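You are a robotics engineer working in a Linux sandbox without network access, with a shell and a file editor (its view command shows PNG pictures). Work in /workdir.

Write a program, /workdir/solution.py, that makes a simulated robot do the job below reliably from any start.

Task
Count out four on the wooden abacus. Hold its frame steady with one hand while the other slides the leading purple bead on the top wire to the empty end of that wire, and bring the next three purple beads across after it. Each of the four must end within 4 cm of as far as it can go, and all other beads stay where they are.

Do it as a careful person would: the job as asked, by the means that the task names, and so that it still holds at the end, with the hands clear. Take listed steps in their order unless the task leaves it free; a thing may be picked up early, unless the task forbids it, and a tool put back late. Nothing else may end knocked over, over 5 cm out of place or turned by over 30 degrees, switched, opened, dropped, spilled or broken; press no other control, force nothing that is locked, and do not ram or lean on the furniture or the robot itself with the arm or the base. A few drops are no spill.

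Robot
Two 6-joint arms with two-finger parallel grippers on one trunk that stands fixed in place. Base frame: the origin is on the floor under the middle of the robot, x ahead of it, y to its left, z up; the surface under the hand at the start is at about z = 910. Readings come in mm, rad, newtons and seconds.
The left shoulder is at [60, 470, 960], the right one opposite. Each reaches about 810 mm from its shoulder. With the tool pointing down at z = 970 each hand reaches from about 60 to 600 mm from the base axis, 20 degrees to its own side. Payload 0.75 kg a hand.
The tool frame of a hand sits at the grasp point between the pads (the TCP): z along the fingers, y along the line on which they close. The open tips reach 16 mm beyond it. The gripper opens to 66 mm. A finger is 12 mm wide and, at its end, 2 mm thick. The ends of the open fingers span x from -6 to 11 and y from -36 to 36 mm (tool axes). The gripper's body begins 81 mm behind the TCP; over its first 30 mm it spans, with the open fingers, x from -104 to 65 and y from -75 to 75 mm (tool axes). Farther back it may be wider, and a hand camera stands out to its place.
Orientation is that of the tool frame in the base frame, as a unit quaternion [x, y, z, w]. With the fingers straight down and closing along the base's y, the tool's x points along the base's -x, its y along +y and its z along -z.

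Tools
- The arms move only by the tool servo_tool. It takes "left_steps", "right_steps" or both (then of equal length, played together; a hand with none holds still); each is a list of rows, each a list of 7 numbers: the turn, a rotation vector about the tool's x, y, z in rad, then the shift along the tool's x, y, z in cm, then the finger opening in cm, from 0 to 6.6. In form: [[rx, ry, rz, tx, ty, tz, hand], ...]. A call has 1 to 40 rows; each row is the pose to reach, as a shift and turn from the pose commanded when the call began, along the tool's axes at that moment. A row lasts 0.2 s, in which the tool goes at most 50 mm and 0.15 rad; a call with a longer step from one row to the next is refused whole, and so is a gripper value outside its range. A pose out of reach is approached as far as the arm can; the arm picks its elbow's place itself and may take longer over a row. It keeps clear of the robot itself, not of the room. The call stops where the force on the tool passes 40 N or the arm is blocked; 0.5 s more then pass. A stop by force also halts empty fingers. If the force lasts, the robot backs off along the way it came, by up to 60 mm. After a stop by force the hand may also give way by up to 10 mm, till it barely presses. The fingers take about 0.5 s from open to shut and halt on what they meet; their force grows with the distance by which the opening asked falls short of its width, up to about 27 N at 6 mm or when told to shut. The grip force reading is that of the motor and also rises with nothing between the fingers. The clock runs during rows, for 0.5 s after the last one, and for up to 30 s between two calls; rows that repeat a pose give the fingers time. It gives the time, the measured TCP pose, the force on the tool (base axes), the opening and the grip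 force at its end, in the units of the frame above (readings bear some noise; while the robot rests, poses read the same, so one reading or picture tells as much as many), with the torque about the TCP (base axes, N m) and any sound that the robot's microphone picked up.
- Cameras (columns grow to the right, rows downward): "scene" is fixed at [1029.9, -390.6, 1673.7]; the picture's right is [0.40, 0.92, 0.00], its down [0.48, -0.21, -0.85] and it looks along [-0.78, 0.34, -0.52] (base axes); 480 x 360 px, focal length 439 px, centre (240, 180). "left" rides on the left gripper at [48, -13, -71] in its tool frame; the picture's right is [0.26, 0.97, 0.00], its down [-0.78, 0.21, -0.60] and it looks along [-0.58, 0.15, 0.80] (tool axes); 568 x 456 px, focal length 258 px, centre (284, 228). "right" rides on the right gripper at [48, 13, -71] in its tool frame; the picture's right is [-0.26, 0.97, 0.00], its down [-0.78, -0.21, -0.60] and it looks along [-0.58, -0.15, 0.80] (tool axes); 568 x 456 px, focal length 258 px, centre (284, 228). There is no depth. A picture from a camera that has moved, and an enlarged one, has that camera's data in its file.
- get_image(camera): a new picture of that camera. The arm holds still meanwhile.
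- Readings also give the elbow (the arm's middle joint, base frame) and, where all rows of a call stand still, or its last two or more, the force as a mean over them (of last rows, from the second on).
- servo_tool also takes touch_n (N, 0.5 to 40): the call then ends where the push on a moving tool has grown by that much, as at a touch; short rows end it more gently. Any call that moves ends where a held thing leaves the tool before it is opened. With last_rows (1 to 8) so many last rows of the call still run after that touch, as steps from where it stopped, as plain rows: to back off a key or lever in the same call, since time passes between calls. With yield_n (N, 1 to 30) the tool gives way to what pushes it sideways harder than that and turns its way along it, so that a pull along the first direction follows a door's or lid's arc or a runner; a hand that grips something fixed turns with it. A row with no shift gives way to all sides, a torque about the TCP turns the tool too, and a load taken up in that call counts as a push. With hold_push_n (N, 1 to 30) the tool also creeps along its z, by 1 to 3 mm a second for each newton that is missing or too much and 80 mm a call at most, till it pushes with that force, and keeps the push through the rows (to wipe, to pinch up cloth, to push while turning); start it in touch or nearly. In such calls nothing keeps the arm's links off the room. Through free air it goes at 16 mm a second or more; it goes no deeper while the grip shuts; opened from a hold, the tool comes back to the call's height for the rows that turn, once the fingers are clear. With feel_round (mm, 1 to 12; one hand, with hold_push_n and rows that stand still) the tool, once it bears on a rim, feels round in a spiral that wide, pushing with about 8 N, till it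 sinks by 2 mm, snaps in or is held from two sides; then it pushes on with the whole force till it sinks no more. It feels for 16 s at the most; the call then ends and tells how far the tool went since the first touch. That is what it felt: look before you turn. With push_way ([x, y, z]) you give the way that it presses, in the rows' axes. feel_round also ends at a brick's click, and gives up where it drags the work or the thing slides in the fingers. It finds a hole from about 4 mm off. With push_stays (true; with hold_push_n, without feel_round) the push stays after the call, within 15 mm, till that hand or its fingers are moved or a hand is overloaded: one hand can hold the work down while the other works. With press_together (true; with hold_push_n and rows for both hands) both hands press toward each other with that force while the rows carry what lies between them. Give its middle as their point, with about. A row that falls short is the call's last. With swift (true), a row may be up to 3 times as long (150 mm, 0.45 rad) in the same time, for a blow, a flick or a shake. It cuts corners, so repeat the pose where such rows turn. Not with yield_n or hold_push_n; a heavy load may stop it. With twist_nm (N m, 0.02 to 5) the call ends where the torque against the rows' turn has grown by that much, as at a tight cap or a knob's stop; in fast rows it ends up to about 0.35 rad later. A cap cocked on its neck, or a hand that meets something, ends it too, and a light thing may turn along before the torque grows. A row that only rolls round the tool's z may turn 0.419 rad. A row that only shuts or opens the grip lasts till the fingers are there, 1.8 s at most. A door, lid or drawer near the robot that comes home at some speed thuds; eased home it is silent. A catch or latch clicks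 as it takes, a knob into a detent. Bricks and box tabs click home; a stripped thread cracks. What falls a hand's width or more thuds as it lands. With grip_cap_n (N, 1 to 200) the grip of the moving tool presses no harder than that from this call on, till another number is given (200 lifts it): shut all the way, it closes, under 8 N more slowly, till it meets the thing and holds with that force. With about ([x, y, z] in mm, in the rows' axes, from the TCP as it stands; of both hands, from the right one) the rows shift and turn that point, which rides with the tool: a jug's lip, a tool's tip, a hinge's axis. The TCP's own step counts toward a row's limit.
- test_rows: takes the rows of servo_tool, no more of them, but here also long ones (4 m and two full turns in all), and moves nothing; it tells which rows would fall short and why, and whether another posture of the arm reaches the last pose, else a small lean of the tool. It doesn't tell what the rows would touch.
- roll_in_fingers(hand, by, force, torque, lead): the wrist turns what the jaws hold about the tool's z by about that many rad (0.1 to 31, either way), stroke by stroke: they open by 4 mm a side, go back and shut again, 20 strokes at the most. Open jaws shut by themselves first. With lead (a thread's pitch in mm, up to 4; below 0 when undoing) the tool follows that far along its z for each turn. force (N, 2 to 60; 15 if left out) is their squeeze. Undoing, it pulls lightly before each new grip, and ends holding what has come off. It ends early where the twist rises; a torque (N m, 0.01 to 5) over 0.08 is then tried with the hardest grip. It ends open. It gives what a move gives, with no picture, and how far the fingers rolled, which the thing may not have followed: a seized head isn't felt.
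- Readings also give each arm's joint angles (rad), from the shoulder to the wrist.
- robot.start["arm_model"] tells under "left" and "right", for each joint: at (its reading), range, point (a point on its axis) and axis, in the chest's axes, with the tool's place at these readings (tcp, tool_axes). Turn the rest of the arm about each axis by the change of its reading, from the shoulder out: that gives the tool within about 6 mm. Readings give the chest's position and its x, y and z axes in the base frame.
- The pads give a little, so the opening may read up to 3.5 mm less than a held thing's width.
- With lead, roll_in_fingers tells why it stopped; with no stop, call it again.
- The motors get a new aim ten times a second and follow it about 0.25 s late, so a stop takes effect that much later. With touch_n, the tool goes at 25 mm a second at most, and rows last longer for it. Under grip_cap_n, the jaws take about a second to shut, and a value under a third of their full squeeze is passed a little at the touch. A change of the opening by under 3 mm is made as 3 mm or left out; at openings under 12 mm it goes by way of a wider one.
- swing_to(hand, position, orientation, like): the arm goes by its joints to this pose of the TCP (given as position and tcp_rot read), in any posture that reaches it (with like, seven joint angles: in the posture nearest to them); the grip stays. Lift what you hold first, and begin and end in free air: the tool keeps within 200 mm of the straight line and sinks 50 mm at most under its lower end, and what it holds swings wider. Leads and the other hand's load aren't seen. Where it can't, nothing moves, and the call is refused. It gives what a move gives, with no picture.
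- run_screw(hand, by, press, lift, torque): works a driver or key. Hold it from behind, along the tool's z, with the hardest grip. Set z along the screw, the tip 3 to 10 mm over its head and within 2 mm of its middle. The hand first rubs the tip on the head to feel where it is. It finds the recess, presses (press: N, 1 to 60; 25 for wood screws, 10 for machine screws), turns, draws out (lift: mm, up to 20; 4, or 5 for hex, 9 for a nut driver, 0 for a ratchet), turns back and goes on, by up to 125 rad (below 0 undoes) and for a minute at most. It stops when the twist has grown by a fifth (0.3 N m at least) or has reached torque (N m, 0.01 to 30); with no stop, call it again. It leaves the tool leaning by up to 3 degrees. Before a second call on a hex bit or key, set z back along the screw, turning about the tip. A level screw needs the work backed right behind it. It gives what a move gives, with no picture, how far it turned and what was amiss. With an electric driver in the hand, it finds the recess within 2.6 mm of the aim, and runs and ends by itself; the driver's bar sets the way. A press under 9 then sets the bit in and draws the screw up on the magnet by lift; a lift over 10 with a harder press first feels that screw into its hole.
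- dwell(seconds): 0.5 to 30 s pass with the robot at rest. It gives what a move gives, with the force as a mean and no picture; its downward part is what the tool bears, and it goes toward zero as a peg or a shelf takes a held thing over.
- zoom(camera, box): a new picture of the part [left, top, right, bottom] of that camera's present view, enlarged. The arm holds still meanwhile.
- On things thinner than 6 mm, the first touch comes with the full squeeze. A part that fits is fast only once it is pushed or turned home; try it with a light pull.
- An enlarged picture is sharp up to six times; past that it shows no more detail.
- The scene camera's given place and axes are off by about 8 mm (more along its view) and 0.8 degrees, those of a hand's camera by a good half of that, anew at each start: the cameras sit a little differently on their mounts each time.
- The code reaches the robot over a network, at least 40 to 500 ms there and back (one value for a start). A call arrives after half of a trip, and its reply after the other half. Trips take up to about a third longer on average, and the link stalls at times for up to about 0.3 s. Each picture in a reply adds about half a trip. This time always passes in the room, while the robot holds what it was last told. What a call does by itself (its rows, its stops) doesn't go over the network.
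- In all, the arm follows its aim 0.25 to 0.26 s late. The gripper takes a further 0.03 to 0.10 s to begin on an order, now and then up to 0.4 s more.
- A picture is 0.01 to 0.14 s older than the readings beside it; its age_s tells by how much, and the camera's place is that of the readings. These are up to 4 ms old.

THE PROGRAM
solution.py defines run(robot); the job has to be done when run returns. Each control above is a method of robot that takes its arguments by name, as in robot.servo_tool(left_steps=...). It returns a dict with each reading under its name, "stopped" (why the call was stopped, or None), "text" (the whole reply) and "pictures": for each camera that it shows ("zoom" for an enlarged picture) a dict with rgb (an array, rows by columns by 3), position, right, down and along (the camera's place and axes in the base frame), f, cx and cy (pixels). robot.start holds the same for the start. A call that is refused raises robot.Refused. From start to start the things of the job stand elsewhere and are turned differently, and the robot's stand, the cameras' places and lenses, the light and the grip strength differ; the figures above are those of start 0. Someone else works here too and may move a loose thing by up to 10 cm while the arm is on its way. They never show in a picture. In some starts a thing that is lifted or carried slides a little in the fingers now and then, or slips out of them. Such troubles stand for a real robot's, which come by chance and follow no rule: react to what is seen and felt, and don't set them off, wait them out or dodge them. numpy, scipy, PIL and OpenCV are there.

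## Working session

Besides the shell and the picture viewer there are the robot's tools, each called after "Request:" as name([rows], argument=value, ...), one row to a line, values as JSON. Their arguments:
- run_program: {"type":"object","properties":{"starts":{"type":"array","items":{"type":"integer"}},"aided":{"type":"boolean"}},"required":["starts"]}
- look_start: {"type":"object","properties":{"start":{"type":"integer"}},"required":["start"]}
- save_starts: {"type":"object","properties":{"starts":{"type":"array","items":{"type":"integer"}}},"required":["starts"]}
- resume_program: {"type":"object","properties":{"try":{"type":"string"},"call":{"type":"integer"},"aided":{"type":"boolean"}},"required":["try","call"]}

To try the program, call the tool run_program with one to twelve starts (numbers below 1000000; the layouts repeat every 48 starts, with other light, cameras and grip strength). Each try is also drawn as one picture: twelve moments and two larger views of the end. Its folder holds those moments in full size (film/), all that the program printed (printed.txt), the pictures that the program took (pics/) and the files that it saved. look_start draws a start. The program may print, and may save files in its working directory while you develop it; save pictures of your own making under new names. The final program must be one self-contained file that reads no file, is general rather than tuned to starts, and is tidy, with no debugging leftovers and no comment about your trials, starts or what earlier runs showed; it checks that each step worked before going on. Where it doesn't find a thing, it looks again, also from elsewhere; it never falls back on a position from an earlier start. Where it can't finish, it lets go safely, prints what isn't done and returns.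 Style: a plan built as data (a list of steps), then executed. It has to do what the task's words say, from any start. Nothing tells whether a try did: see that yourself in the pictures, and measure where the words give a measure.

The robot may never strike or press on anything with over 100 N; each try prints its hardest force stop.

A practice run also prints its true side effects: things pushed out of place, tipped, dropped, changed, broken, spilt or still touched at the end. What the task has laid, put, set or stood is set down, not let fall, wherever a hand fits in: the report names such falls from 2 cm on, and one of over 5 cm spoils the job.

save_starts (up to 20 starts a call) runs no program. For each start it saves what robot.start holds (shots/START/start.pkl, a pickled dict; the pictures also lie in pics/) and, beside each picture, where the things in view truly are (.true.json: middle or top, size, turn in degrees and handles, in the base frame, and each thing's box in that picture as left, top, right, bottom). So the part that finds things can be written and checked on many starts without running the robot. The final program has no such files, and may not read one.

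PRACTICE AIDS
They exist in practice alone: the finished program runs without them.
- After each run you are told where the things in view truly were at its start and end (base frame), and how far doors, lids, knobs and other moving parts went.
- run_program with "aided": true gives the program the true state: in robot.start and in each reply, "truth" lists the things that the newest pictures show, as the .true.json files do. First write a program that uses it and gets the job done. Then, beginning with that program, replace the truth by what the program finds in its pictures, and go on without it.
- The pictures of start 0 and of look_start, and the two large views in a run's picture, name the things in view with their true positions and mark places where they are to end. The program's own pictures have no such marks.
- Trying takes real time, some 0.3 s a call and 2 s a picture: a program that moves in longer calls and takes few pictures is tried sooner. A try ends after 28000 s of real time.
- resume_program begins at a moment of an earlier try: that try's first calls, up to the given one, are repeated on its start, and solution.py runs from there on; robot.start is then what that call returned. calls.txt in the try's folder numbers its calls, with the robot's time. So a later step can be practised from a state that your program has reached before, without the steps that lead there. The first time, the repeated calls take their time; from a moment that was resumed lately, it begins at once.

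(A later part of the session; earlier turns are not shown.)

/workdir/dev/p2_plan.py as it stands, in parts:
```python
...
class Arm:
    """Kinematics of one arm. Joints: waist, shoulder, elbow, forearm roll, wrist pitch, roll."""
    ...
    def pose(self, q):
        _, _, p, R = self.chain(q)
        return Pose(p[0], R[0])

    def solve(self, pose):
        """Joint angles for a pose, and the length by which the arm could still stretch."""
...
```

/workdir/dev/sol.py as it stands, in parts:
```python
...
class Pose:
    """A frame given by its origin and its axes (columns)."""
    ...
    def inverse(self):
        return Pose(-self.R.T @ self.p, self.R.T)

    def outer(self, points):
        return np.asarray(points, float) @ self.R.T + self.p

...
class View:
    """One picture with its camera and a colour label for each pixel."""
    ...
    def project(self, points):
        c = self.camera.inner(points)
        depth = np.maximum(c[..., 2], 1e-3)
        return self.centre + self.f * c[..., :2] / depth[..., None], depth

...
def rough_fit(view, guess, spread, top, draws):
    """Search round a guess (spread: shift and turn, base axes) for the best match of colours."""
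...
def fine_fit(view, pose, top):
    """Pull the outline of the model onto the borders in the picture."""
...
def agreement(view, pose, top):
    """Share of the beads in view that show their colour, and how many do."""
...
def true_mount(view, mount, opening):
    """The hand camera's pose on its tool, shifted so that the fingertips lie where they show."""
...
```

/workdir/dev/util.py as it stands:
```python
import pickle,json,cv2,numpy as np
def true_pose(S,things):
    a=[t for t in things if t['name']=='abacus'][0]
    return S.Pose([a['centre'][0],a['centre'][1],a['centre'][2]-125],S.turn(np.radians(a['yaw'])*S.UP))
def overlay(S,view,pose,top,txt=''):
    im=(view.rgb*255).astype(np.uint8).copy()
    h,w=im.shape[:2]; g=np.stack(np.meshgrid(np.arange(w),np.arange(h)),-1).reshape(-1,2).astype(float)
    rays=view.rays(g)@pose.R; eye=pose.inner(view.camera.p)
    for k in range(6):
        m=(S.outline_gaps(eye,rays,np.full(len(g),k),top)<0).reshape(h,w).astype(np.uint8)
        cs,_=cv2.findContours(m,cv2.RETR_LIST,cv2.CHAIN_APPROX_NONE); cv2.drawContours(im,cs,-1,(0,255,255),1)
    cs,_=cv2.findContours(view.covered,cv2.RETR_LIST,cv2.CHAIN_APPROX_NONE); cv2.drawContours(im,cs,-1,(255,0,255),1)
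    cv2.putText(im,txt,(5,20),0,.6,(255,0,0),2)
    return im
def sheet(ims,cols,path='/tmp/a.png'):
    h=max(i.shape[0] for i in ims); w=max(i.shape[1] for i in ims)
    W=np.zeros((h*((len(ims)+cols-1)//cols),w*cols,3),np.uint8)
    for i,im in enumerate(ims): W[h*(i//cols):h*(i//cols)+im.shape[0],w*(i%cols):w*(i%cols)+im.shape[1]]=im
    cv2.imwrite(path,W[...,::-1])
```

```bash
cd /workdir/dev; cat p1_see.py p2_plan.py > sol.py; cat > lag2.py <<'EOF'
import sol as S,sys
from util import *
np.set_printoptions(precision=1,suppress=True,linewidth=220,sign=' ')
def jac(arm,q):
    P=arm.pose(q); J=[]
    for e in np.eye(6):
        Q=arm.pose(q+1e-5*e); J.append(np.r_[(Q.p-P.p)/1000,S.Rot.from_matrix(Q.R@P.R.T).as_rotvec()]/1e-5)
    return np.array(J).T
data={}
for s in (0,9,14):
    log,notes=pickle.load(open(f'../runs/008_start{s}/log.pkl','rb')); arms={k:S.Arm(log[0][2],k) for k in('left','right')}; qp={}
    for tag,side,p,R,i in notes:
        r=log[i][2]
        if side+'_position' not in r: continue
        a=arms[side]; q=np.array(r[side+'_joint angles'])[a.JOINTS]*a.signs; qc=a.solve(S.Pose(p,R))[0]
        tau=jac(a,q).T@np.r_[r[side+'_ft_force'],r[side+'_torque']]
        data.setdefault((s,side),[]).append(np.r_[qc-q,tau])
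        if s==0: print(f'{tag:7s}',np.array(r[side+'_position'])-p,'dq',np.round((q-qp.get(side,q))*1000).astype(int),'e',np.round((qc-q)*1000).astype(int),'tau',tau)
        qp[side]=q
np.set_printoptions(precision=2)
for k,d in data.items():
    d=np.array(d); fits=[np.polyfit(d[:,6+j],d[:,j]*1000,1) for j in range(6)]
    print(k,'mrad/Nm',np.array(fits)[:,0],'off',np.array(fits)[:,1],'res',np.array([np.std(np.polyval(fits[j],d[:,6+j])-d[:,j]*1000) for j in range(6)]),'range',np.ptp(d[:,:6],axis=0)*500)
EOF
python3 lag2.py
```

```text
way     [-0.4  1.6 -0.7] dq [ 0  0  0  0  0  0] e [-4 -2  4  6 -1 -4] tau [ 5.3 -2.   1.6 -0.8  5.4  0. ]
hold110 [  7.3  -1.2 -18. ] dq [  80  -55  195  -33 -101  -94] e [  2 -43   9   1  -3  -4] tau [-6.1  3.5 -1.8  0.7 -5.3  0. ]
hold60  [  6.8  -1.1 -16.7] dq [  91  -59  126  -13 -103  -53] e [  3 -41  11   3  -3  -5] tau [-6.   3.1 -2.3  1.  -5.   0. ]
hold30  [  6.9  -0.9 -17.6] dq [ 56 -21  56   0 -61 -22] e [  4 -41   9   5  -4  -5] tau [-5.7  3.  -2.4  1.1 -5.   0. ]
hold33  [  5.8   2.3 -18.4] dq [ 1 -2  1  0 -2  0] e [ -3 -37   3   4   4  -3] tau [-3.6  3.  -1.1  0.4 -3.8  0. ]
hold38  [  4.6   3.4 -17.8] dq [-7  0 -3  0  9  1] e [ -5 -34  -2   4   6  -1] tau [ 0.8  2.5  2.1 -1.3  0.4 -0. ]
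hold48  [  3.1   2.8 -17. ] dq [-19  -1  -7   0  21   4] e [ -6 -26 -13   3   5   2] tau [ 0.9  2.4  1.9 -1.1  0.2 -0. ]
hold60  [ 1.9  3.1 -9.3] dq [-22   0 -33  -1  26  14] e [ -6 -17  -3   4   4  -2] tau [ 2.7  0.6  2.3 -1.3  2.2 -0. ]
hold110 [-0.4  3.  -1.3] dq [ -91   40 -128    8  101   54] e [-7  0 -3  7  6 -2] tau [ 5.2 -1.7  2.4 -1.2  4.6  0. ]
wait    [ 0.   2.3 -1. ] dq [-2  2 -5  2  2  0] e [-5 -2  2  5  4 -2] tau [ 2.5 -1.6  0.8 -0.4  2.2  0.1]
wait    [ 0.2  1.9 -1.2] dq [ 0  0  0  0  2  0] e [-5 -2  2  5  2 -2] tau [ 2.  -0.8  0.9 -0.5  1.8  0. ]
wait    [ 0.7  1.7 -1.6] dq [-2  1 -2  0  0  0] e [-3 -3  4  5  2 -2] tau [ 1.6 -0.9  0.5 -0.2  1.3  0. ]
way     [-2.5  1.1  0.3] dq [ 0  0  0  0  0  0] e [  6   0   0  -2 -12  -1] tau [-0.5 -2.  -2.1  1.2 -0.5  0. ]
s110    [-2.9  1.9 -4.3] dq [ 119   35  -21   30 -122    8] e [  6   3 -19  -2  -6  -5] tau [ 2.5 -1.5  2.5 -1.5  2.9 -0.1]
s50     [-3.2  1.8 -5.4] dq [ 134   68  -82   29 -131   11] e [  5   5 -22  -4  -4   0] tau [ 2.1 -1.3  2.7 -1.5  2.8 -0.1]
u36     [-1.7 -1.4 -5.2] dq [ 2  2  0  2 -1  0] e [ 3 -7 -8 -4 -3 -5] tau [-0.9 -1.4 -1.3  0.5 -0.  -0.1]
u40     [-0.8 -4.4 -8.9] dq [ 0  0  9  2  0 -2] e [  3 -20   2  -3  -2 -10] tau [-2.2  0.8 -2.   0.8 -1.9 -0. ]
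u46     [  0.3  -7.2 -18. ] dq [  0  -2  30   3   0 -16] e [  2 -38   0  -2  -2  -4] tau [-2.8  2.8 -2.   1.  -3.2  0. ]
u55     [  1.1  -7.6 -17.6] dq [  0 -28  38   4   0 -15] e [  2 -38   4  -1  -1  -2] tau [-3.9  3.5 -1.9  0.8 -3.5 -0. ]
u75     [  1.   -6.7 -14.9] dq [  0 -68  89  10   0 -23] e [  1 -33   3   0   1  -6] tau [-3.4  2.7 -2.4  1.  -3.3 -0. ]
u105    [  1.   -5.4 -13.6] dq [ -2 -96 126  12   7 -37] e [  0 -31  -1   0  -2  -2] tau [-2.7  2.6 -2.3  1.  -3.  -0. ]
u140    [  0.2  -5.3 -12.1] dq [  -7 -110  132    9    5  -26] e [  4 -30   0   0  -2  -1] tau [-2.2  2.8 -1.9  0.8 -2.8 -0. ]
u136    [ -1.2  -1.3 -12. ] dq [ 0 -2  2  0  2  0] e [  5 -15 -17  -1  -5   1] tau [ 0.9  1.1  2.1 -1.2  0.3 -0.1]
u130    [-2.3  1.8 -4.4] dq [  0   0 -21   0   0   0] e [  5   4 -18  -2  -6   5] tau [ 2.4 -1.1  2.8 -1.5  2.  -0. ]
u120    [-2.7  1.6 -3.5] dq [  0  32 -38   0   0   9] e [  6   3 -17  -5  -7   3] tau [ 2.5 -1.1  2.6 -1.3  2.   0. ]
u80     [-2.7  0.8 -2.8] dq [   4  125 -164  -12   -6   42] e [  5   2 -13  -7  -6   0] tau [ 2.8 -1.4  2.8 -1.3  2.7  0. ]
u33     [-2.7  0.6 -4.4] dq [   3  150 -208  -26   -7   64] e [  5   2 -17  -8  -4   4] tau [ 2.5 -1.5  2.6 -1.1  2.9  0.1]
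u-28    [-2.4 -0.1 -4.5] dq [   4  215 -339  -54   -3  136] e [  4   1 -16  -8  -3   3] tau [ 3.4 -0.9  2.9 -1.2  3.8  0.1]
z5      [-2.3 -1.2 -5.9] dq [  0   2 -15  -7   0  18] e [  4  -3 -14  -8  -3   2] tau [ 3.8 -1.5  2.5 -1.   3.8  0. ]
z10     [-2.  -2.  -5.4] dq [  0   2 -20  -9   0  21] e [ 4 -7 -8 -6 -2 -2] tau [ 3.7 -1.2  2.7 -1.1  3.8  0. ]
z20     [-1.7 -2.7 -9.2] dq [  0   0 -22 -12   0  29] e [  4 -10 -14  -8   0   3] tau [ 3.1 -1.   2.4 -1.   3.2  0. ]
z30     [ -1.6  -3.7 -10.4] dq [  0   0 -32 -16   0  39] e [  4 -12 -13  -7   2  -1] tau [ 3.3  0.3  2.9 -1.1  2.7  0.1]
z25     [-1.5 -3.6 -5.3] dq [  0   0   0   2   0 -14] e [  4 -11   3  -2   1  -4] tau [-1.6 -1.2 -2.1  0.8 -1.6 -0. ]
z20     [-1.4 -3.3 -3.6] dq [  0   0  12   7   0 -16] e [  4 -10   6  -1   0  -6] tau [-1.6 -1.7 -2.3  0.9 -1.3 -0.1]
z10     [-1.5 -2.3 -2.9] dq [  0   0  32  14   0 -33] e [ 4 -7  2 -1 -2 -7] tau [-1.1 -2.1 -2.3  0.9 -0.9 -0. ]
z0      [-1.7 -1.3 -0.5] dq [  1   0  26  12   0 -35] e [ 3 -3  3  1 -3 -6] tau [-1.1 -2.1 -2.1  0.8 -0.6 -0. ]
wait    [-1.4 -1.3 -2.2] dq [ 0  1  2  0  0  0] e [ 3 -4  1  1 -3 -6] tau [ 0.1 -2.1 -0.8  0.3  0.7 -0. ]
wait    [-1.3 -1.6 -3. ] dq [ 0  2  2  2 -2  0] e [ 3 -6 -1 -1 -1 -6] tau [ 1.1 -2.3 -0.8  0.3  0.9 -0. ]
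wait    [-0.9 -1.7 -4. ] dq [ 0  0  0  0  0  0] e [ 3 -6 -1 -1 -1 -6] tau [ 1.1 -1.7 -0.4  0.1  0.9  0. ]
s110    [  1.4  -7.4 -16.5] dq [-132 -251  420   29  128 -154] e [ -1 -39   2  -3   2  -3] tau [-2.7  3.1 -1.9  1.  -3.5  0. ]
(0, 'right') mrad/Nm [ -0.79  -8.11  -2.85  -0.72   0.53 -14.75] off [ -2.93 -12.91   3.26   4.2    1.96  -2.22] res [ 1.63  3.32  3.83  1.28  2.97  1.88] range [  5.31  21.5   11.83   3.     5.05   3.82]
(0, 'left') mrad/Nm [ 0.47 -6.73 -3.7   1.83 -0.37 33.78] off [  3.63 -13.45  -5.81  -2.98  -2.46  -1.95] res [ 1.2   5.5   3.21  2.16  2.85  3.58] range [  3.5   21.86  13.97   4.5    7.23   7.52]
(9, 'right') mrad/Nm [ 0.71 -8.25 -3.2  -2.75 -0.98 -3.24] off [ -0.25 -16.72   7.98  13.43   0.59  -7.47] res [ 1.7   5.31  2.79  3.59  2.54  2.21] range [  3.61  22.68  11.68   5.65   5.71   3.5 ]
(9, 'left') mrad/Nm [-0.68 -6.97 -2.93  3.39  0.87 54.63] off [  3.6  -12.31  -0.64  -4.49 -10.33  -1.91] res [  1.98  10.42   1.24   2.73   2.73   2.2 ] range [  4.61  26.15  12.39   5.98   6.15   6.73]
(14, 'right') mrad/Nm [ 1.36 -8.47 -2.14 -2.43 -2.    0.48] off [ 1.1  -1.1  -1.99  5.86 -3.81  4.04] res [ 4.88  2.85  3.33  3.12  5.41  3.22] range [  8.2   13.53   8.47   5.    10.1    6.94]
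(14, 'left') mrad/Nm [-0.5  -2.   -2.38  1.11  0.73 43.68] off [  3.39 -14.02  -1.36  -2.48  -5.5   -5.43] res [  2.36  13.14   4.26   3.08   4.4    4.25] range [  4.76  20.18  16.15   5.37   7.23  10.31]
```

```bash
cd /workdir/dev; cat > t8.py <<'EOF'
import sol as S,sys
from util import *
np.set_printoptions(precision=1,suppress=True,linewidth=220,sign=' ')
def cover(v,tool,op):
    for sg in(-1,1):
        c=np.array([[x,sg*(op/2+y),z] for x,y,z in [(11,-2,18),(-3,-2,18),(11,3,18),(-3,3,18),(26,-1,-45),(-24,-1,-45),(30,30,-40),(-24,30,-40),(26,0,-62),(-24,0,-62)]])
        xy=v.project(tool.outer(c))[0]; cv2.fillConvexPoly(v.covered,cv2.convexHull(xy.clip(-5000,5000).astype(np.int32)),1)
ims=[]
for s in (0,9,14):
    log,notes=pickle.load(open(f'../runs/008_start{s}/log.pkl','rb')); st=log[0][2]; T=true_pose(S,st['truth'])
    stated={};true={};op={}
    for k in('left','right'):
        v=S.View(st['pictures'][k]); stated[k]=S.Pose(st[k+'_position'],S.Rot.from_quat(st[k+'_tcp_rot']).as_matrix()).inverse()@v.camera; true[k]=S.true_mount(v,stated[k],66)
    for tag,side,p,R,i in notes:
        r=log[i][2]
        if side+'_position' in r: op[side]=r[side+'_opening']; continue
        v=S.View(r['pictures'][side]); tool=v.camera@stated[side].inverse(); v.camera=tool@true[side]; cover(v,tool,op[side])
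        g=S.rough_fit(v,T,np.array([12,12,12,.05,.05,.05]),S.HOME,3000); P,n=S.fine_fit(v,g,S.HOME)
        real=T@P.inverse()@tool
        print(s,side[0],f'{tag:8s}',n,np.array(S.agreement(v,P,S.HOME)),real.outer(S.TIP)-tool.outer(S.TIP),np.degrees(S.Rot.from_matrix(real.R@tool.R.T).as_rotvec()))
        if (tag in('far','hold30') and len(ims)%3<2) or (tag=='s50'): ims.append(overlay(S,v,P,S.HOME,f'{s} {tag}'))
sheet(ims,3)
EOF
python3 t8.py
```

```text
0 r far      632 [ 0.1  7. ] [-1.2 -9.2 -5. ] [ 5.7 -4.8 -0.1]
0 r hold110  244 [ 0.1  4. ] [-15.1  -2.3   4.2] [ 2.7 -6.1 -1.8]
0 r hold60   851 [ 0.  1.] [-2.4  0.2 12.8] [ 1.6 -6.2 -1. ]
0 r hold30   872 [ 0.  0.] [-2.6  0.3 11.6] [ 1.4 -6.4 -1.5]
0 r hold33   791 [ 0.  0.] [-6.6  7.  11.6] [-0.4 -7.6 -1.8]
0 r hold38   860 [ 0.  0.] [-2.8  1.2 11.3] [ 1.4 -6.4 -1.6]
0 r hold48   429 [ 0.1  6. ] [-21.3 -19.6   0.9] [ 5.9 -5.3 -5.6]
0 r hold60   220 [ 0.2  8. ] [-10.4 -11.2  -2.6] [ 4.3 -1.9 -2.1]
0 r hold110  713 [ 0.1  6. ] [ 0.6 -9.   1.4] [ 5.1 -4.7 -0.5]
0 l far      1069 [  1.  36.] [ -0.4   7.7 -13.3] [-3.8  3.   0.9]
0 l s110     1121 [  1.  32.] [  1.5   9.  -11.3] [-4.2  3.5  0.7]
0 l s50      1010 [  1.  20.] [  2.8   9.4 -10. ] [-4.5  3.7  0.5]
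0 l u55      1052 [  1.  25.] [ 3.3  9.5 -9.7] [-4.5  3.8  0.5]
0 l u105     1000 [  1.  20.] [  0.5   9.  -10.6] [-4.2  2.9  1.4]
0 l u140     1196 [  1.  20.] [ -3.7  10.8 -11.4] [-4.6  3.5  2. ]
0 l u120     1126 [  1.  13.] [ -1.8  10.1 -10.4] [-4.5  3.6  1.5]
0 l u33      1044 [  1.  18.] [  3.1   9.5 -10.3] [-4.6  3.6  0.5]
0 l u-28     1055 [  1.  23.] [ 2.5  7.7 -9.3] [-4.5  3.5  0.5]
0 l z30      622 [  1.  20.] [-9.7 14.6 -9.3] [-2.4  0.6  1.5]
0 l z0       1054 [  1.  22.] [ 1.7  8.3 -9.3] [-4.4  3.3  0.5]
0 l waited   851 [  1.  23.] [  0.1   8.1 -11. ] [-3.7  1.7  1. ]
0 l s110     1092 [  1.  32.] [  1.6   8.8 -11.5] [-4.1  3.3  0.8]
9 r far      445 [ 0.  0.] [  7.2  11.    7.1] [ 1.6  0.1  0.8]
9 r hold110  503 [ 0.  0.] [ 7.1  5.  -3.3] [ 3.4  0.7  0.6]
9 r hold60   626 [ 0.  0.] [  7.8  -0.1 -12.1] [ 5.3  1.2  0.5]
9 r hold30   612 [ 0.  0.] [  5.9  13.9 -72.1] [22.1  1.3 -5.6]
9 r hold33   610 [ 0.  0.] [  6.   17.4 -73.4] [24.1  1.3 -6.1]
9 r hold38   584 [ 0.  0.] [  5.1  14.6 -71.9] [23.3  1.6 -5.7]
9 r hold48   611 [ 0.  0.] [  4.   13.8 -72.7] [21.1  1.9 -4.9]
9 r hold60   304 [ 0.  0.] [  2.2  25.1 -42.9] [13.6 -2.2 -7.3]
9 r hold110  313 [ 0.  0.] [ -3.8  38.  -63.3] [17.2 -0.8 -5.5]
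9 l far      1004 [ 1.  8.] [-13.1 -14.7   3.8] [-1.3 -0.4  0.3]
9 l s110     1032 [ 1.  9.] [-11.7 -12.6   1.7] [-1.1 -0.6 -0.4]
9 l s50      1029 [ 1.  8.] [-10.6 -11.4   1.3] [-1.1 -0.3 -0.8]
9 l u55      1052 [ 1.  4.] [-11.8 -10.6   1.3] [-1.2 -1.  -0.9]
9 l u105     592 [ 0.  0.] [-7.4  5.3  7.1] [-0.2  1.1 -8. ]
9 l u140     697 [ 0.  0.] [-10.9  -5.   10.5] [ 1.4  3.8 -2.6]
9 l u120     716 [ 0.  0.] [-11.   -2.4  15.4] [ 0.5  2.4 -4.1]
9 l u33      1011 [ 1.  8.] [-13.   -8.9   1.7] [-1.4 -0.9 -1. ]
9 l u-28     819 [  1.  22.] [-14.3  -9.6   0.4] [-0.2 -1.5  0.2]
9 l z30      941 [  0.9  21. ] [-17.1  12.2   1.9] [-2.5 -1.7 -1.9]
9 l z0       601 [  1.  23.] [-14.3   2.3   2.4] [-1.1 -1.1 -1.8]
9 l waited   655 [  1.  22.] [-17.3  -4.8   0.5] [-1. -2. -0.]
9 l s110     1034 [ 1.  9.] [-12.2 -12.2   1.5] [-1.1 -0.8 -0.5]
14 r far      652 [ 0.1  4. ] [  2.2   0.8 -23.9] [ 3.7 -2.6 -2.4]
14 r hold110  627 [ 0.1  5. ] [  1.3  -3.1 -19.6] [ 3.5 -2.8 -2.1]
14 r hold60   800 [ 0.1  5. ] [  1.3  -0.8 -15.8] [ 4.1 -3.1 -2.1]
14 r hold30   1050 [ 0.  1.] [ 0.7 -1.1 -1. ] [-1.9 -1.5 -2.2]
14 r hold33   1102 [ 0.  1.] [ 0.5 -1.5 -1. ] [-1.8 -1.5 -2.1]
14 r hold38   1200 [ 0.  1.] [ 0.  -1.9 -0.7] [-1.7 -1.5 -2.1]
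14 r hold48   406 [ 0.  0.] [-10.3  24.4 -20.6] [-0.8 -1.7 -4.4]
14 r hold60   923 [ 0.  2.] [ 0.8 -1.2 -1.4] [-1.3 -1.5 -1.9]
14 r hold110  793 [ 0.1  4. ] [ 2.1  2.3 -9.6] [ 2.4 -2.3 -2.4]
14 l far      856 [  1.  37.] [-7.6 -3.6  3.7] [ 2.7 -4.3 -2.3]
14 l s110     954 [  1.  29.] [-6.3 -5.2  4.6] [ 3.3 -4.1 -2.7]
14 l s50      975 [  1.  24.] [-5.5 -5.8  4.6] [ 3.5 -3.9 -2.6]
14 l u55      948 [  0.9  21. ] [-5.  -5.9  4.4] [ 3.6 -3.8 -2.9]
14 l u105     788 [  0.8  17. ] [-6.8 -3.1  4.9] [ 3.8 -4.1 -2.6]
14 l u140     864 [  0.8  18. ] [-4.3 -7.3  3.8] [ 3.9 -3.6 -3.1]
14 l u120     729 [  0.8  17. ] [-4.  -7.   3.3] [ 3.8 -3.7 -3.1]
14 l u33      1006 [  1.  24.] [-5.2 -5.8  4.7] [ 3.5 -3.9 -2.6]
14 l u-28     993 [  0.9  26. ] [  2.6  12.6   5.1] [ 3.5 -3.9 -2.6]
14 l z30      1036 [  1.  25.] [-4.9 -6.2  5.4] [ 3.8 -3.9 -2.2]
14 l z0       920 [  0.9  27. ] [  2.4  13.1   4.9] [ 3.3 -3.9 -2.7]
14 l waited   890 [  0.9  28. ] [  2.8  12.8   4.5] [ 3.4 -3.9 -2.8]
14 l s110     912 [  1.  31.] [-6.2 -5.8  4.4] [ 3.2 -4.1 -2.5]
```

View /tmp/a.png

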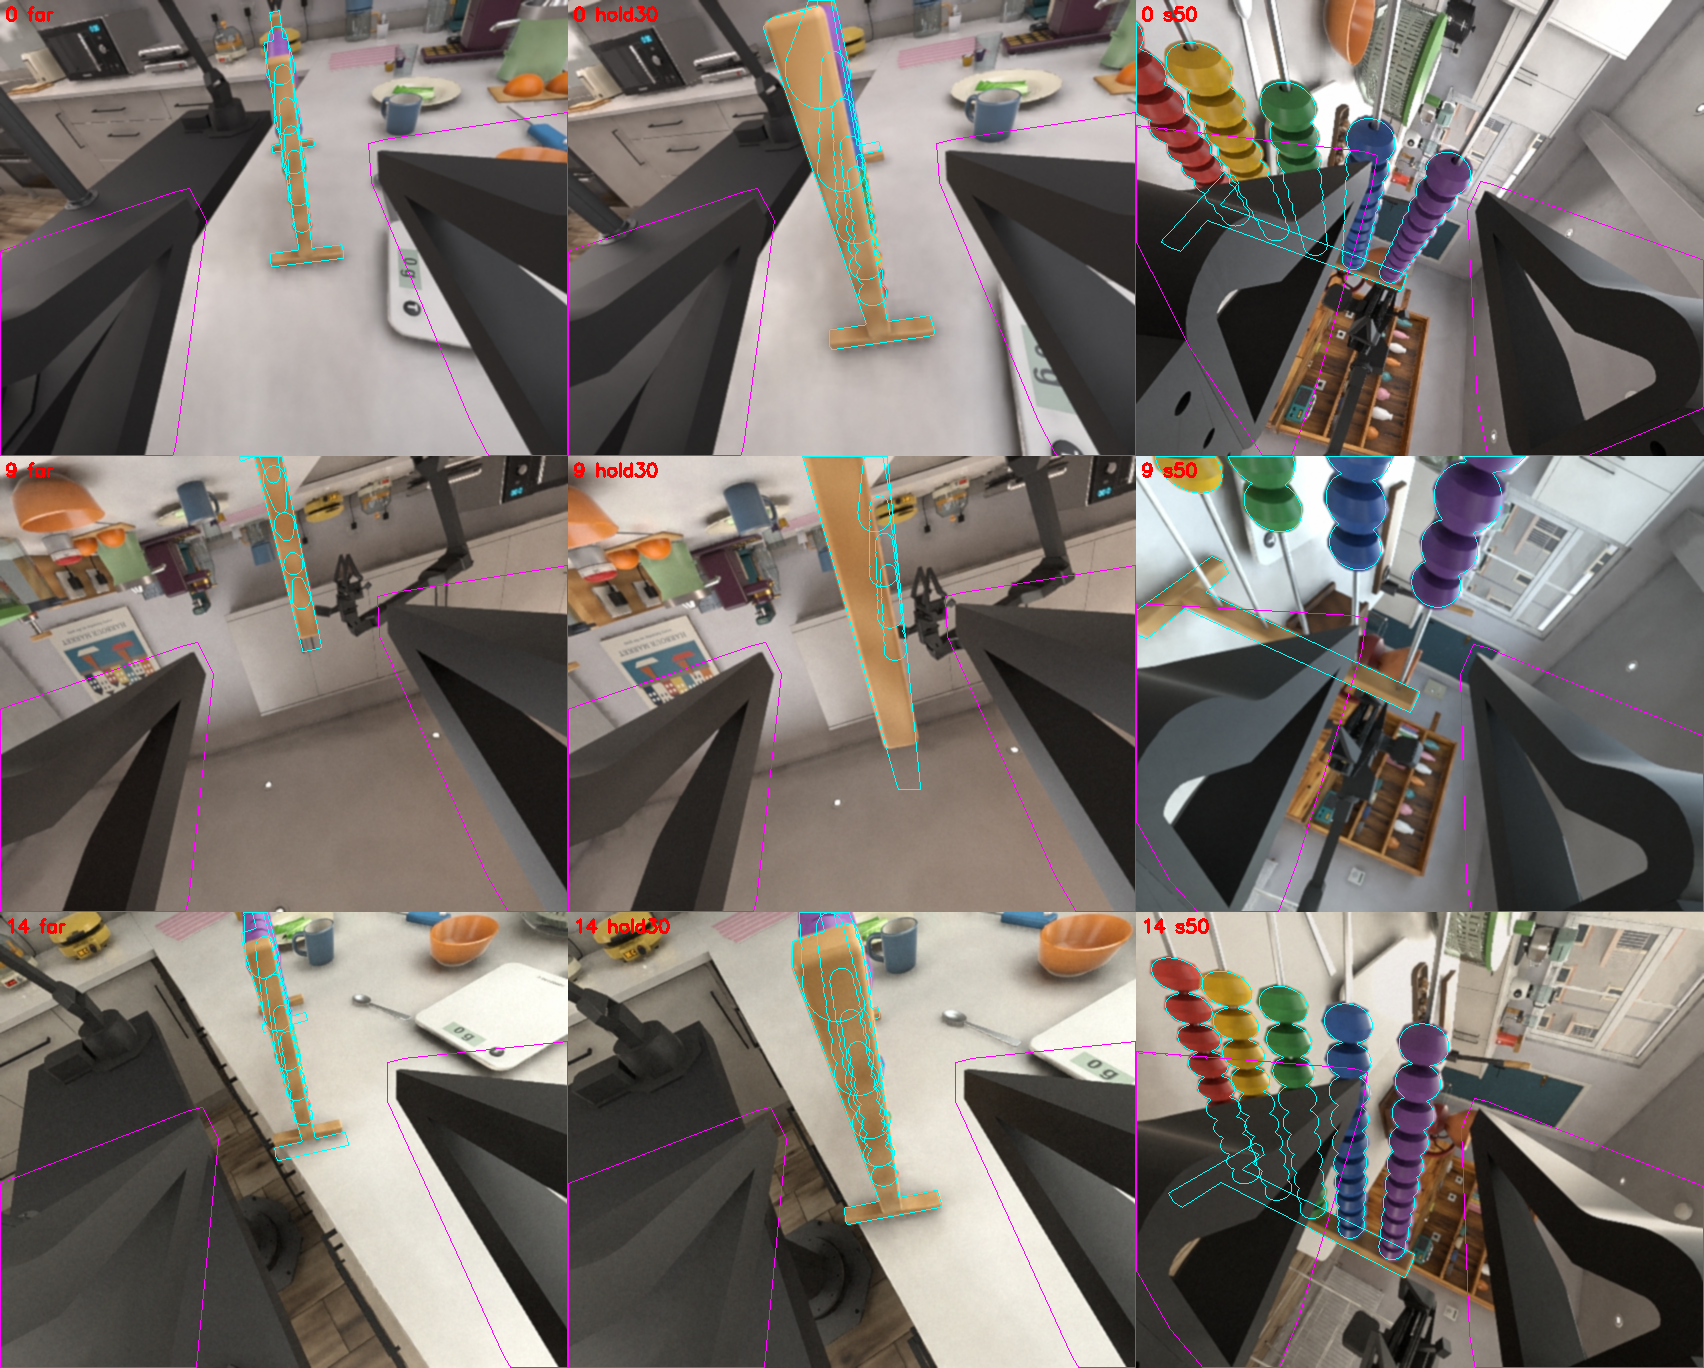

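```bash
cd /workdir; ls; ls dev runs; cat dev/p1_see.py
```

```text
dev
pics
runs
shots
solution.py
start0
dev:
D.npy
col.py
exp1.py
kin.py
lag.py
lag2.py
p1_see.py
p2_plan.py
rec.py
sol.py
t1.py
t2.py
t3.py
t4.py
t5.py
t6.py
t7.py
t8.py
util.py

runs:
002_start1
005_start0
006_start2
007_start2
008_start0
008_start14
008_start9
from itertools import product

import cv2
import numpy as np
from scipy.spatial.distance import cdist
from scipy.spatial.transform import Rotation as Rot

# Units are mm and rad. The abacus frame has its origin on the counter under the middle of the
# frame, u along the wires toward their empty end, v across them and z up.
UP = np.array([0.0, 0.0, 1.0])
COUNTER_Z = 910.0
WIRE_Z = np.array([229.0, 184.0, 139.0, 94.0, 49.0])    # purple, blue, green, yellow, red
PITCH = 20.5
HOME = -151.0 + PITCH * np.arange(10)                   # bead middles, packed at the full end
TRAVEL = 116.0
BEAD_RADIUS, BEAD_HALF = 12.9, 10.0                     # a bead taken as an ellipsoid
POST_U = 170.0
POST_HALF = np.array([7.7, 9.1, 125.0])
FOOT_HALF = np.array([7.7, 50.0, 6.2])
WOOD = 5
TIP = np.array([4.2, 0.0, 16.0])                        # middle of the fingertips, tool frame
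# Lowest and highest hue and saturation of the five rows and of the wood.
COLOURS = [(250, 305, 0.26, 1), (205, 238, 0.36, 1), (100, 155, 0.27, 1),
           (38, 56, 0.60, 1), (-12, 14, 0.45, 1), (24, 42, 0.36, 0.70)]


def unit(v):
    v = np.asarray(v, float)
    return v / np.maximum(np.linalg.norm(v, axis=-1, keepdims=True), 1e-9)


def turn(vector):
    return Rot.from_rotvec(vector).as_matrix()


class Pose:
    """A frame given by its origin and its axes (columns)."""

    def __init__(self, p, R):
        self.p, self.R = np.array(p, float), np.array(R, float)

    def __matmul__(self, other):
        return Pose(self.outer(other.p), self.R @ other.R)

    def inverse(self):
        return Pose(-self.R.T @ self.p, self.R.T)

    def outer(self, points):
        return np.asarray(points, float) @ self.R.T + self.p

    def inner(self, points):
        return (np.asarray(points, float) - self.p) @ self.R

    def shifted(self, by):
        return Pose(self.p + by, self.R)

    def backed(self, distance):
        return self.shifted(-distance * self.R[:, 2])

    def levelled(self):
        return Pose(self.p, turn(np.arctan2(self.R[1, 0], self.R[0, 0]) * UP))


class View:
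    """One picture with its camera and a colour label for each pixel."""

    def __init__(self, picture):
        self.camera = Pose(picture["position"], Rot.from_matrix(
            np.c_[picture["right"], picture["down"], picture["along"]]).as_matrix())
        self.f = picture["f"]
        self.centre = np.array([picture["cx"], picture["cy"]]) - 0.5
        self.rgb = cv2.GaussianBlur(picture["rgb"].astype(np.float32) / 255, (0, 0), 0.7)
        self.size = np.array(self.rgb.shape[1::-1])
        hue, sat, val = cv2.split(cv2.cvtColor(self.rgb, cv2.COLOR_RGB2HSV))
        hue = np.where(hue > 330, hue - 360, hue)
        self.label = np.full(hue.shape, -1)
        for k, (h0, h1, s0, s1) in reversed(list(enumerate(COLOURS))):
            self.label[(hue > h0) & (hue < h1) & (sat > s0) & (sat <= s1) & (sat * val > 0.07)] = k
        self.masks = [cv2.medianBlur((self.label == k).astype(np.uint8), 3) for k in range(6)]
        self.covered = np.zeros(hue.shape, np.uint8)

    def project(self, points):
        c = self.camera.inner(points)
        depth = np.maximum(c[..., 2], 1e-3)
        return self.centre + self.f * c[..., :2] / depth[..., None], depth

    def pixels(self, points):
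        """Row and column under each point, its depth, and whether it is in clear view."""
        xy, depth = self.project(points)
        col, row = np.moveaxis(np.clip(np.rint(xy), 0, self.size - 1).astype(int), -1, 0)
        seen = ((xy >= 0) & (xy <= self.size - 1)).all(-1) & (self.covered[row, col] == 0)
        return row, col, depth, seen

    def rays(self, xy):
        return unit(np.c_[(xy - self.centre) / self.f, np.ones(len(xy))]) @ self.camera.R.T


def bead_table(top):
    """Places along the wire of all beads, given those of the top wire."""
    return np.vstack([top, np.tile(HOME, (4, 1))])


def probe_points(top):
    """Points of the abacus that must show a colour (weight > 0) or must not (weight < 0)."""
    probes = []
    for k, (z, beads) in enumerate(zip(WIRE_Z, bead_table(top))):
        probes += [(u, 0, z, k, 1.0) for u in beads]
        bare = [u for u in (-200, 62, 76, 95) if np.abs(beads - u).min() > 27]
        probes += [(u, 0, z, k, -1.0) for u in bare]
    probes += [(u, 0, z, WOOD, 0.6) for u in (-POST_U, POST_U) for z in np.linspace(25, 235, 8)]
    probes = np.array(probes)
    return probes[:, :3], probes[:, 3].astype(int), probes[:, 4]


def rough_fit(view, guess, spread, top, draws):
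    """Search round a guess (spread: shift and turn, base axes) for the best match of colours."""
    points, colour, weight = probe_points(top)
    inside = np.array([cv2.distanceTransform(m, cv2.DIST_L2, 3)
                       - cv2.distanceTransform(1 - m, cv2.DIST_L2, 3) for m in view.masks])
    pivot = np.array([0.0, 0.0, 160.0])

    def score(x, blur):
        R = turn(x[:, 3:]) @ guess.R
        world = (points - pivot) @ R.transpose(0, 2, 1) + (guess.outer(pivot) + x[:, :3])[:, None]
        row, col, depth, seen = view.pixels(world)
        deep = inside[colour, row, col].clip(-500, 500) * depth / view.f
        match = np.clip((deep + blur) / (blur + 6), 0, 1)
        gain = np.where(weight > 0, match - 0.3, 2 * np.clip(deep / 6 + 0.5, 0, 1))
        return (seen * weight * gain).sum(1) - 0.3 * ((x / spread) ** 2).sum(1)

    random = np.random.default_rng(0)
    x = random.normal(size=(draws, 6)) * spread
    for blur in np.geomspace(30, 3, 14):
        best = x[np.argsort(-score(x, blur))[:80]]
        a, b, c = (best[random.integers(len(best), size=1200)] for _ in range(3))
        step = (b - c) * random.uniform(0, 0.7, (1200, 1))
        jitter = random.normal(size=(1200, 6)) * blur * np.minimum(
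            [0.4, 0.4, 0.4, 0.003, 0.003, 0.003], np.array(spread) / 60)
        x = np.vstack([best, a + step + jitter])
    x = x[np.argmax(score(x, 3))]
    R = turn(x[3:]) @ guess.R
    return Pose(guess.outer(pivot) + x[:3] - R @ pivot, R)


def outline_gaps(eye, rays, colour, top):
    """How far each ray (abacus frame) passes outside the parts of its colour."""
    gaps = np.empty(len(rays))
    bead = colour != WOOD
    stretch = np.array([BEAD_RADIUS / BEAD_HALF, 1, 1])
    u = bead_table(top)[colour[bead]]
    middles = np.stack([u, 0 * u, 0 * u + WIRE_Z[colour[bead], None]], -1)
    off = np.cross((middles - eye) * stretch, unit(rays[bead] * stretch)[:, None])
    gaps[bead] = np.sqrt((off ** 2).sum(-1).min(1)) - BEAD_RADIUS
    normals = unit(np.cross(rays[~bead, None], np.eye(3)))
    boxes = [([u, 0, half[2]], half) for u in (-POST_U, POST_U) for half in (POST_HALF, FOOT_HALF)]
    gaps[~bead] = np.min([(np.abs(normals @ (middle - eye)) - np.abs(normals) @ half).max(1)
                          for middle, half in boxes], axis=0)
    return gaps


def outline_pixels(view):
    """Points on the borders of the coloured patches, with their colours."""
    found = []
    for k, mask in enumerate(view.masks):
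        for down, right in ((1, 0), (0, 1)):
            row, col = np.nonzero(np.diff(mask, axis=right))
            clear = view.covered[row, col] == 0
            found.append(np.c_[col + right / 2, row + down / 2, np.full(len(row), k)][clear])
    found = np.vstack(found)
    return found[:, :2], found[:, 2].astype(int)


def fine_fit(view, pose, top):
    """Pull the outline of the model onto the borders in the picture."""
    xy, colour = outline_pixels(view)
    rays = view.rays(xy)
    pivot = np.array([0.0, 0.0, 160.0])

    def moved(x):
        R = turn(x[3:] / 150)
        return pose @ Pose(pivot + x[:3] - R @ pivot, R)

    def gaps(x, chosen):
        trial = moved(x)
        return outline_gaps(trial.inner(view.camera.p), rays[chosen] @ trial.R, colour[chosen], top)

    x = np.zeros(6)
    near = np.nonzero(np.abs(gaps(x, slice(None))) < 12)[0]
    near = np.random.default_rng(0).permutation(near)[:1500]
    for scale in np.r_[np.geomspace(4, 1, 10), 1, 1, 1]:
        r = gaps(x, near)
        J = np.stack([(gaps(x + 0.1 * e, near) - r) / 0.1 for e in np.eye(6)], 1)
        w = np.where(colour[near] == WOOD, 0.5, 1) / (1 + (r / scale) ** 2) ** 2
        x -= np.linalg.solve(J.T @ (w[:, None] * J) + 0.3 * np.eye(6), J.T @ (w * r))
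    return moved(x), int((np.abs(gaps(x, near)) < 1.5).sum())


def agreement(view, pose, top):
    """Share of the beads in view that show their colour, and how many do."""
    points, colour, weight = probe_points(top)
    row, col, _, seen = view.pixels(pose.outer(points))
    seen &= (weight > 0) & (colour != WOOD)
    hits = int((np.array(view.masks)[colour, row, col][seen] > 0).sum())
    return hits / max(seen.sum(), 1), hits


def finger_outline(opening, sign):
    """Corners of a fingertip's outline as its own camera sees it, in the tool frame."""
    corners = [[10.8, 13.7, -30], [4.8, 0.5, 0], [4.8, 0, 0], [-4.8, 0, 0], [-14.4, 2.1, -30]]
    return (TIP + [0, opening / 2, 0] + np.array(corners)) * [1, sign, 1]


def true_mount(view, mount, opening):
    """The hand camera's pose on its tool, shifted so that the fingertips lie where they show."""
    tool = view.camera @ mount.inverse()

    def contrast(shifts, width):
        total = np.zeros(len(shifts))
        grey = np.log(cv2.GaussianBlur(view.rgb.max(2), (0, 0), width) + 0.1)
        for sign in (-1, 1):
            corners = finger_outline(opening, sign)
            for a, b in ((0, 1), (2, 3), (3, 4)):
                edge = np.linspace(corners[a], corners[b], 12)[1:-1]
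                xy = view.project(tool.outer(edge - shifts[:, None]))[0]
                out = unit(xy[:, -1:] - xy[:, :1])[..., ::-1] * [-sign, sign] * 1.5 * width
                bright, dark = (cv2.remap(grey, (xy + d).astype(np.float32), None, cv2.INTER_LINEAR)
                                for d in (out, -out))
                total += np.clip(bright - dark, -0.2, 1.5).sum(1)
        return total

    best = np.zeros(3)
    for reach, count, width in ((14, 25, 2.0), (2, 11, 1.2), (0.5, 9, 0.8)):
        steps = np.linspace(-reach, reach, count)
        grid = np.stack(np.meshgrid(steps, steps, 1.5 * steps), -1).reshape(-1, 3)
        shifts = best + grid @ mount.R.T
        best = shifts[np.argmax(contrast(shifts, width))]
    return mount.shifted(best)
```

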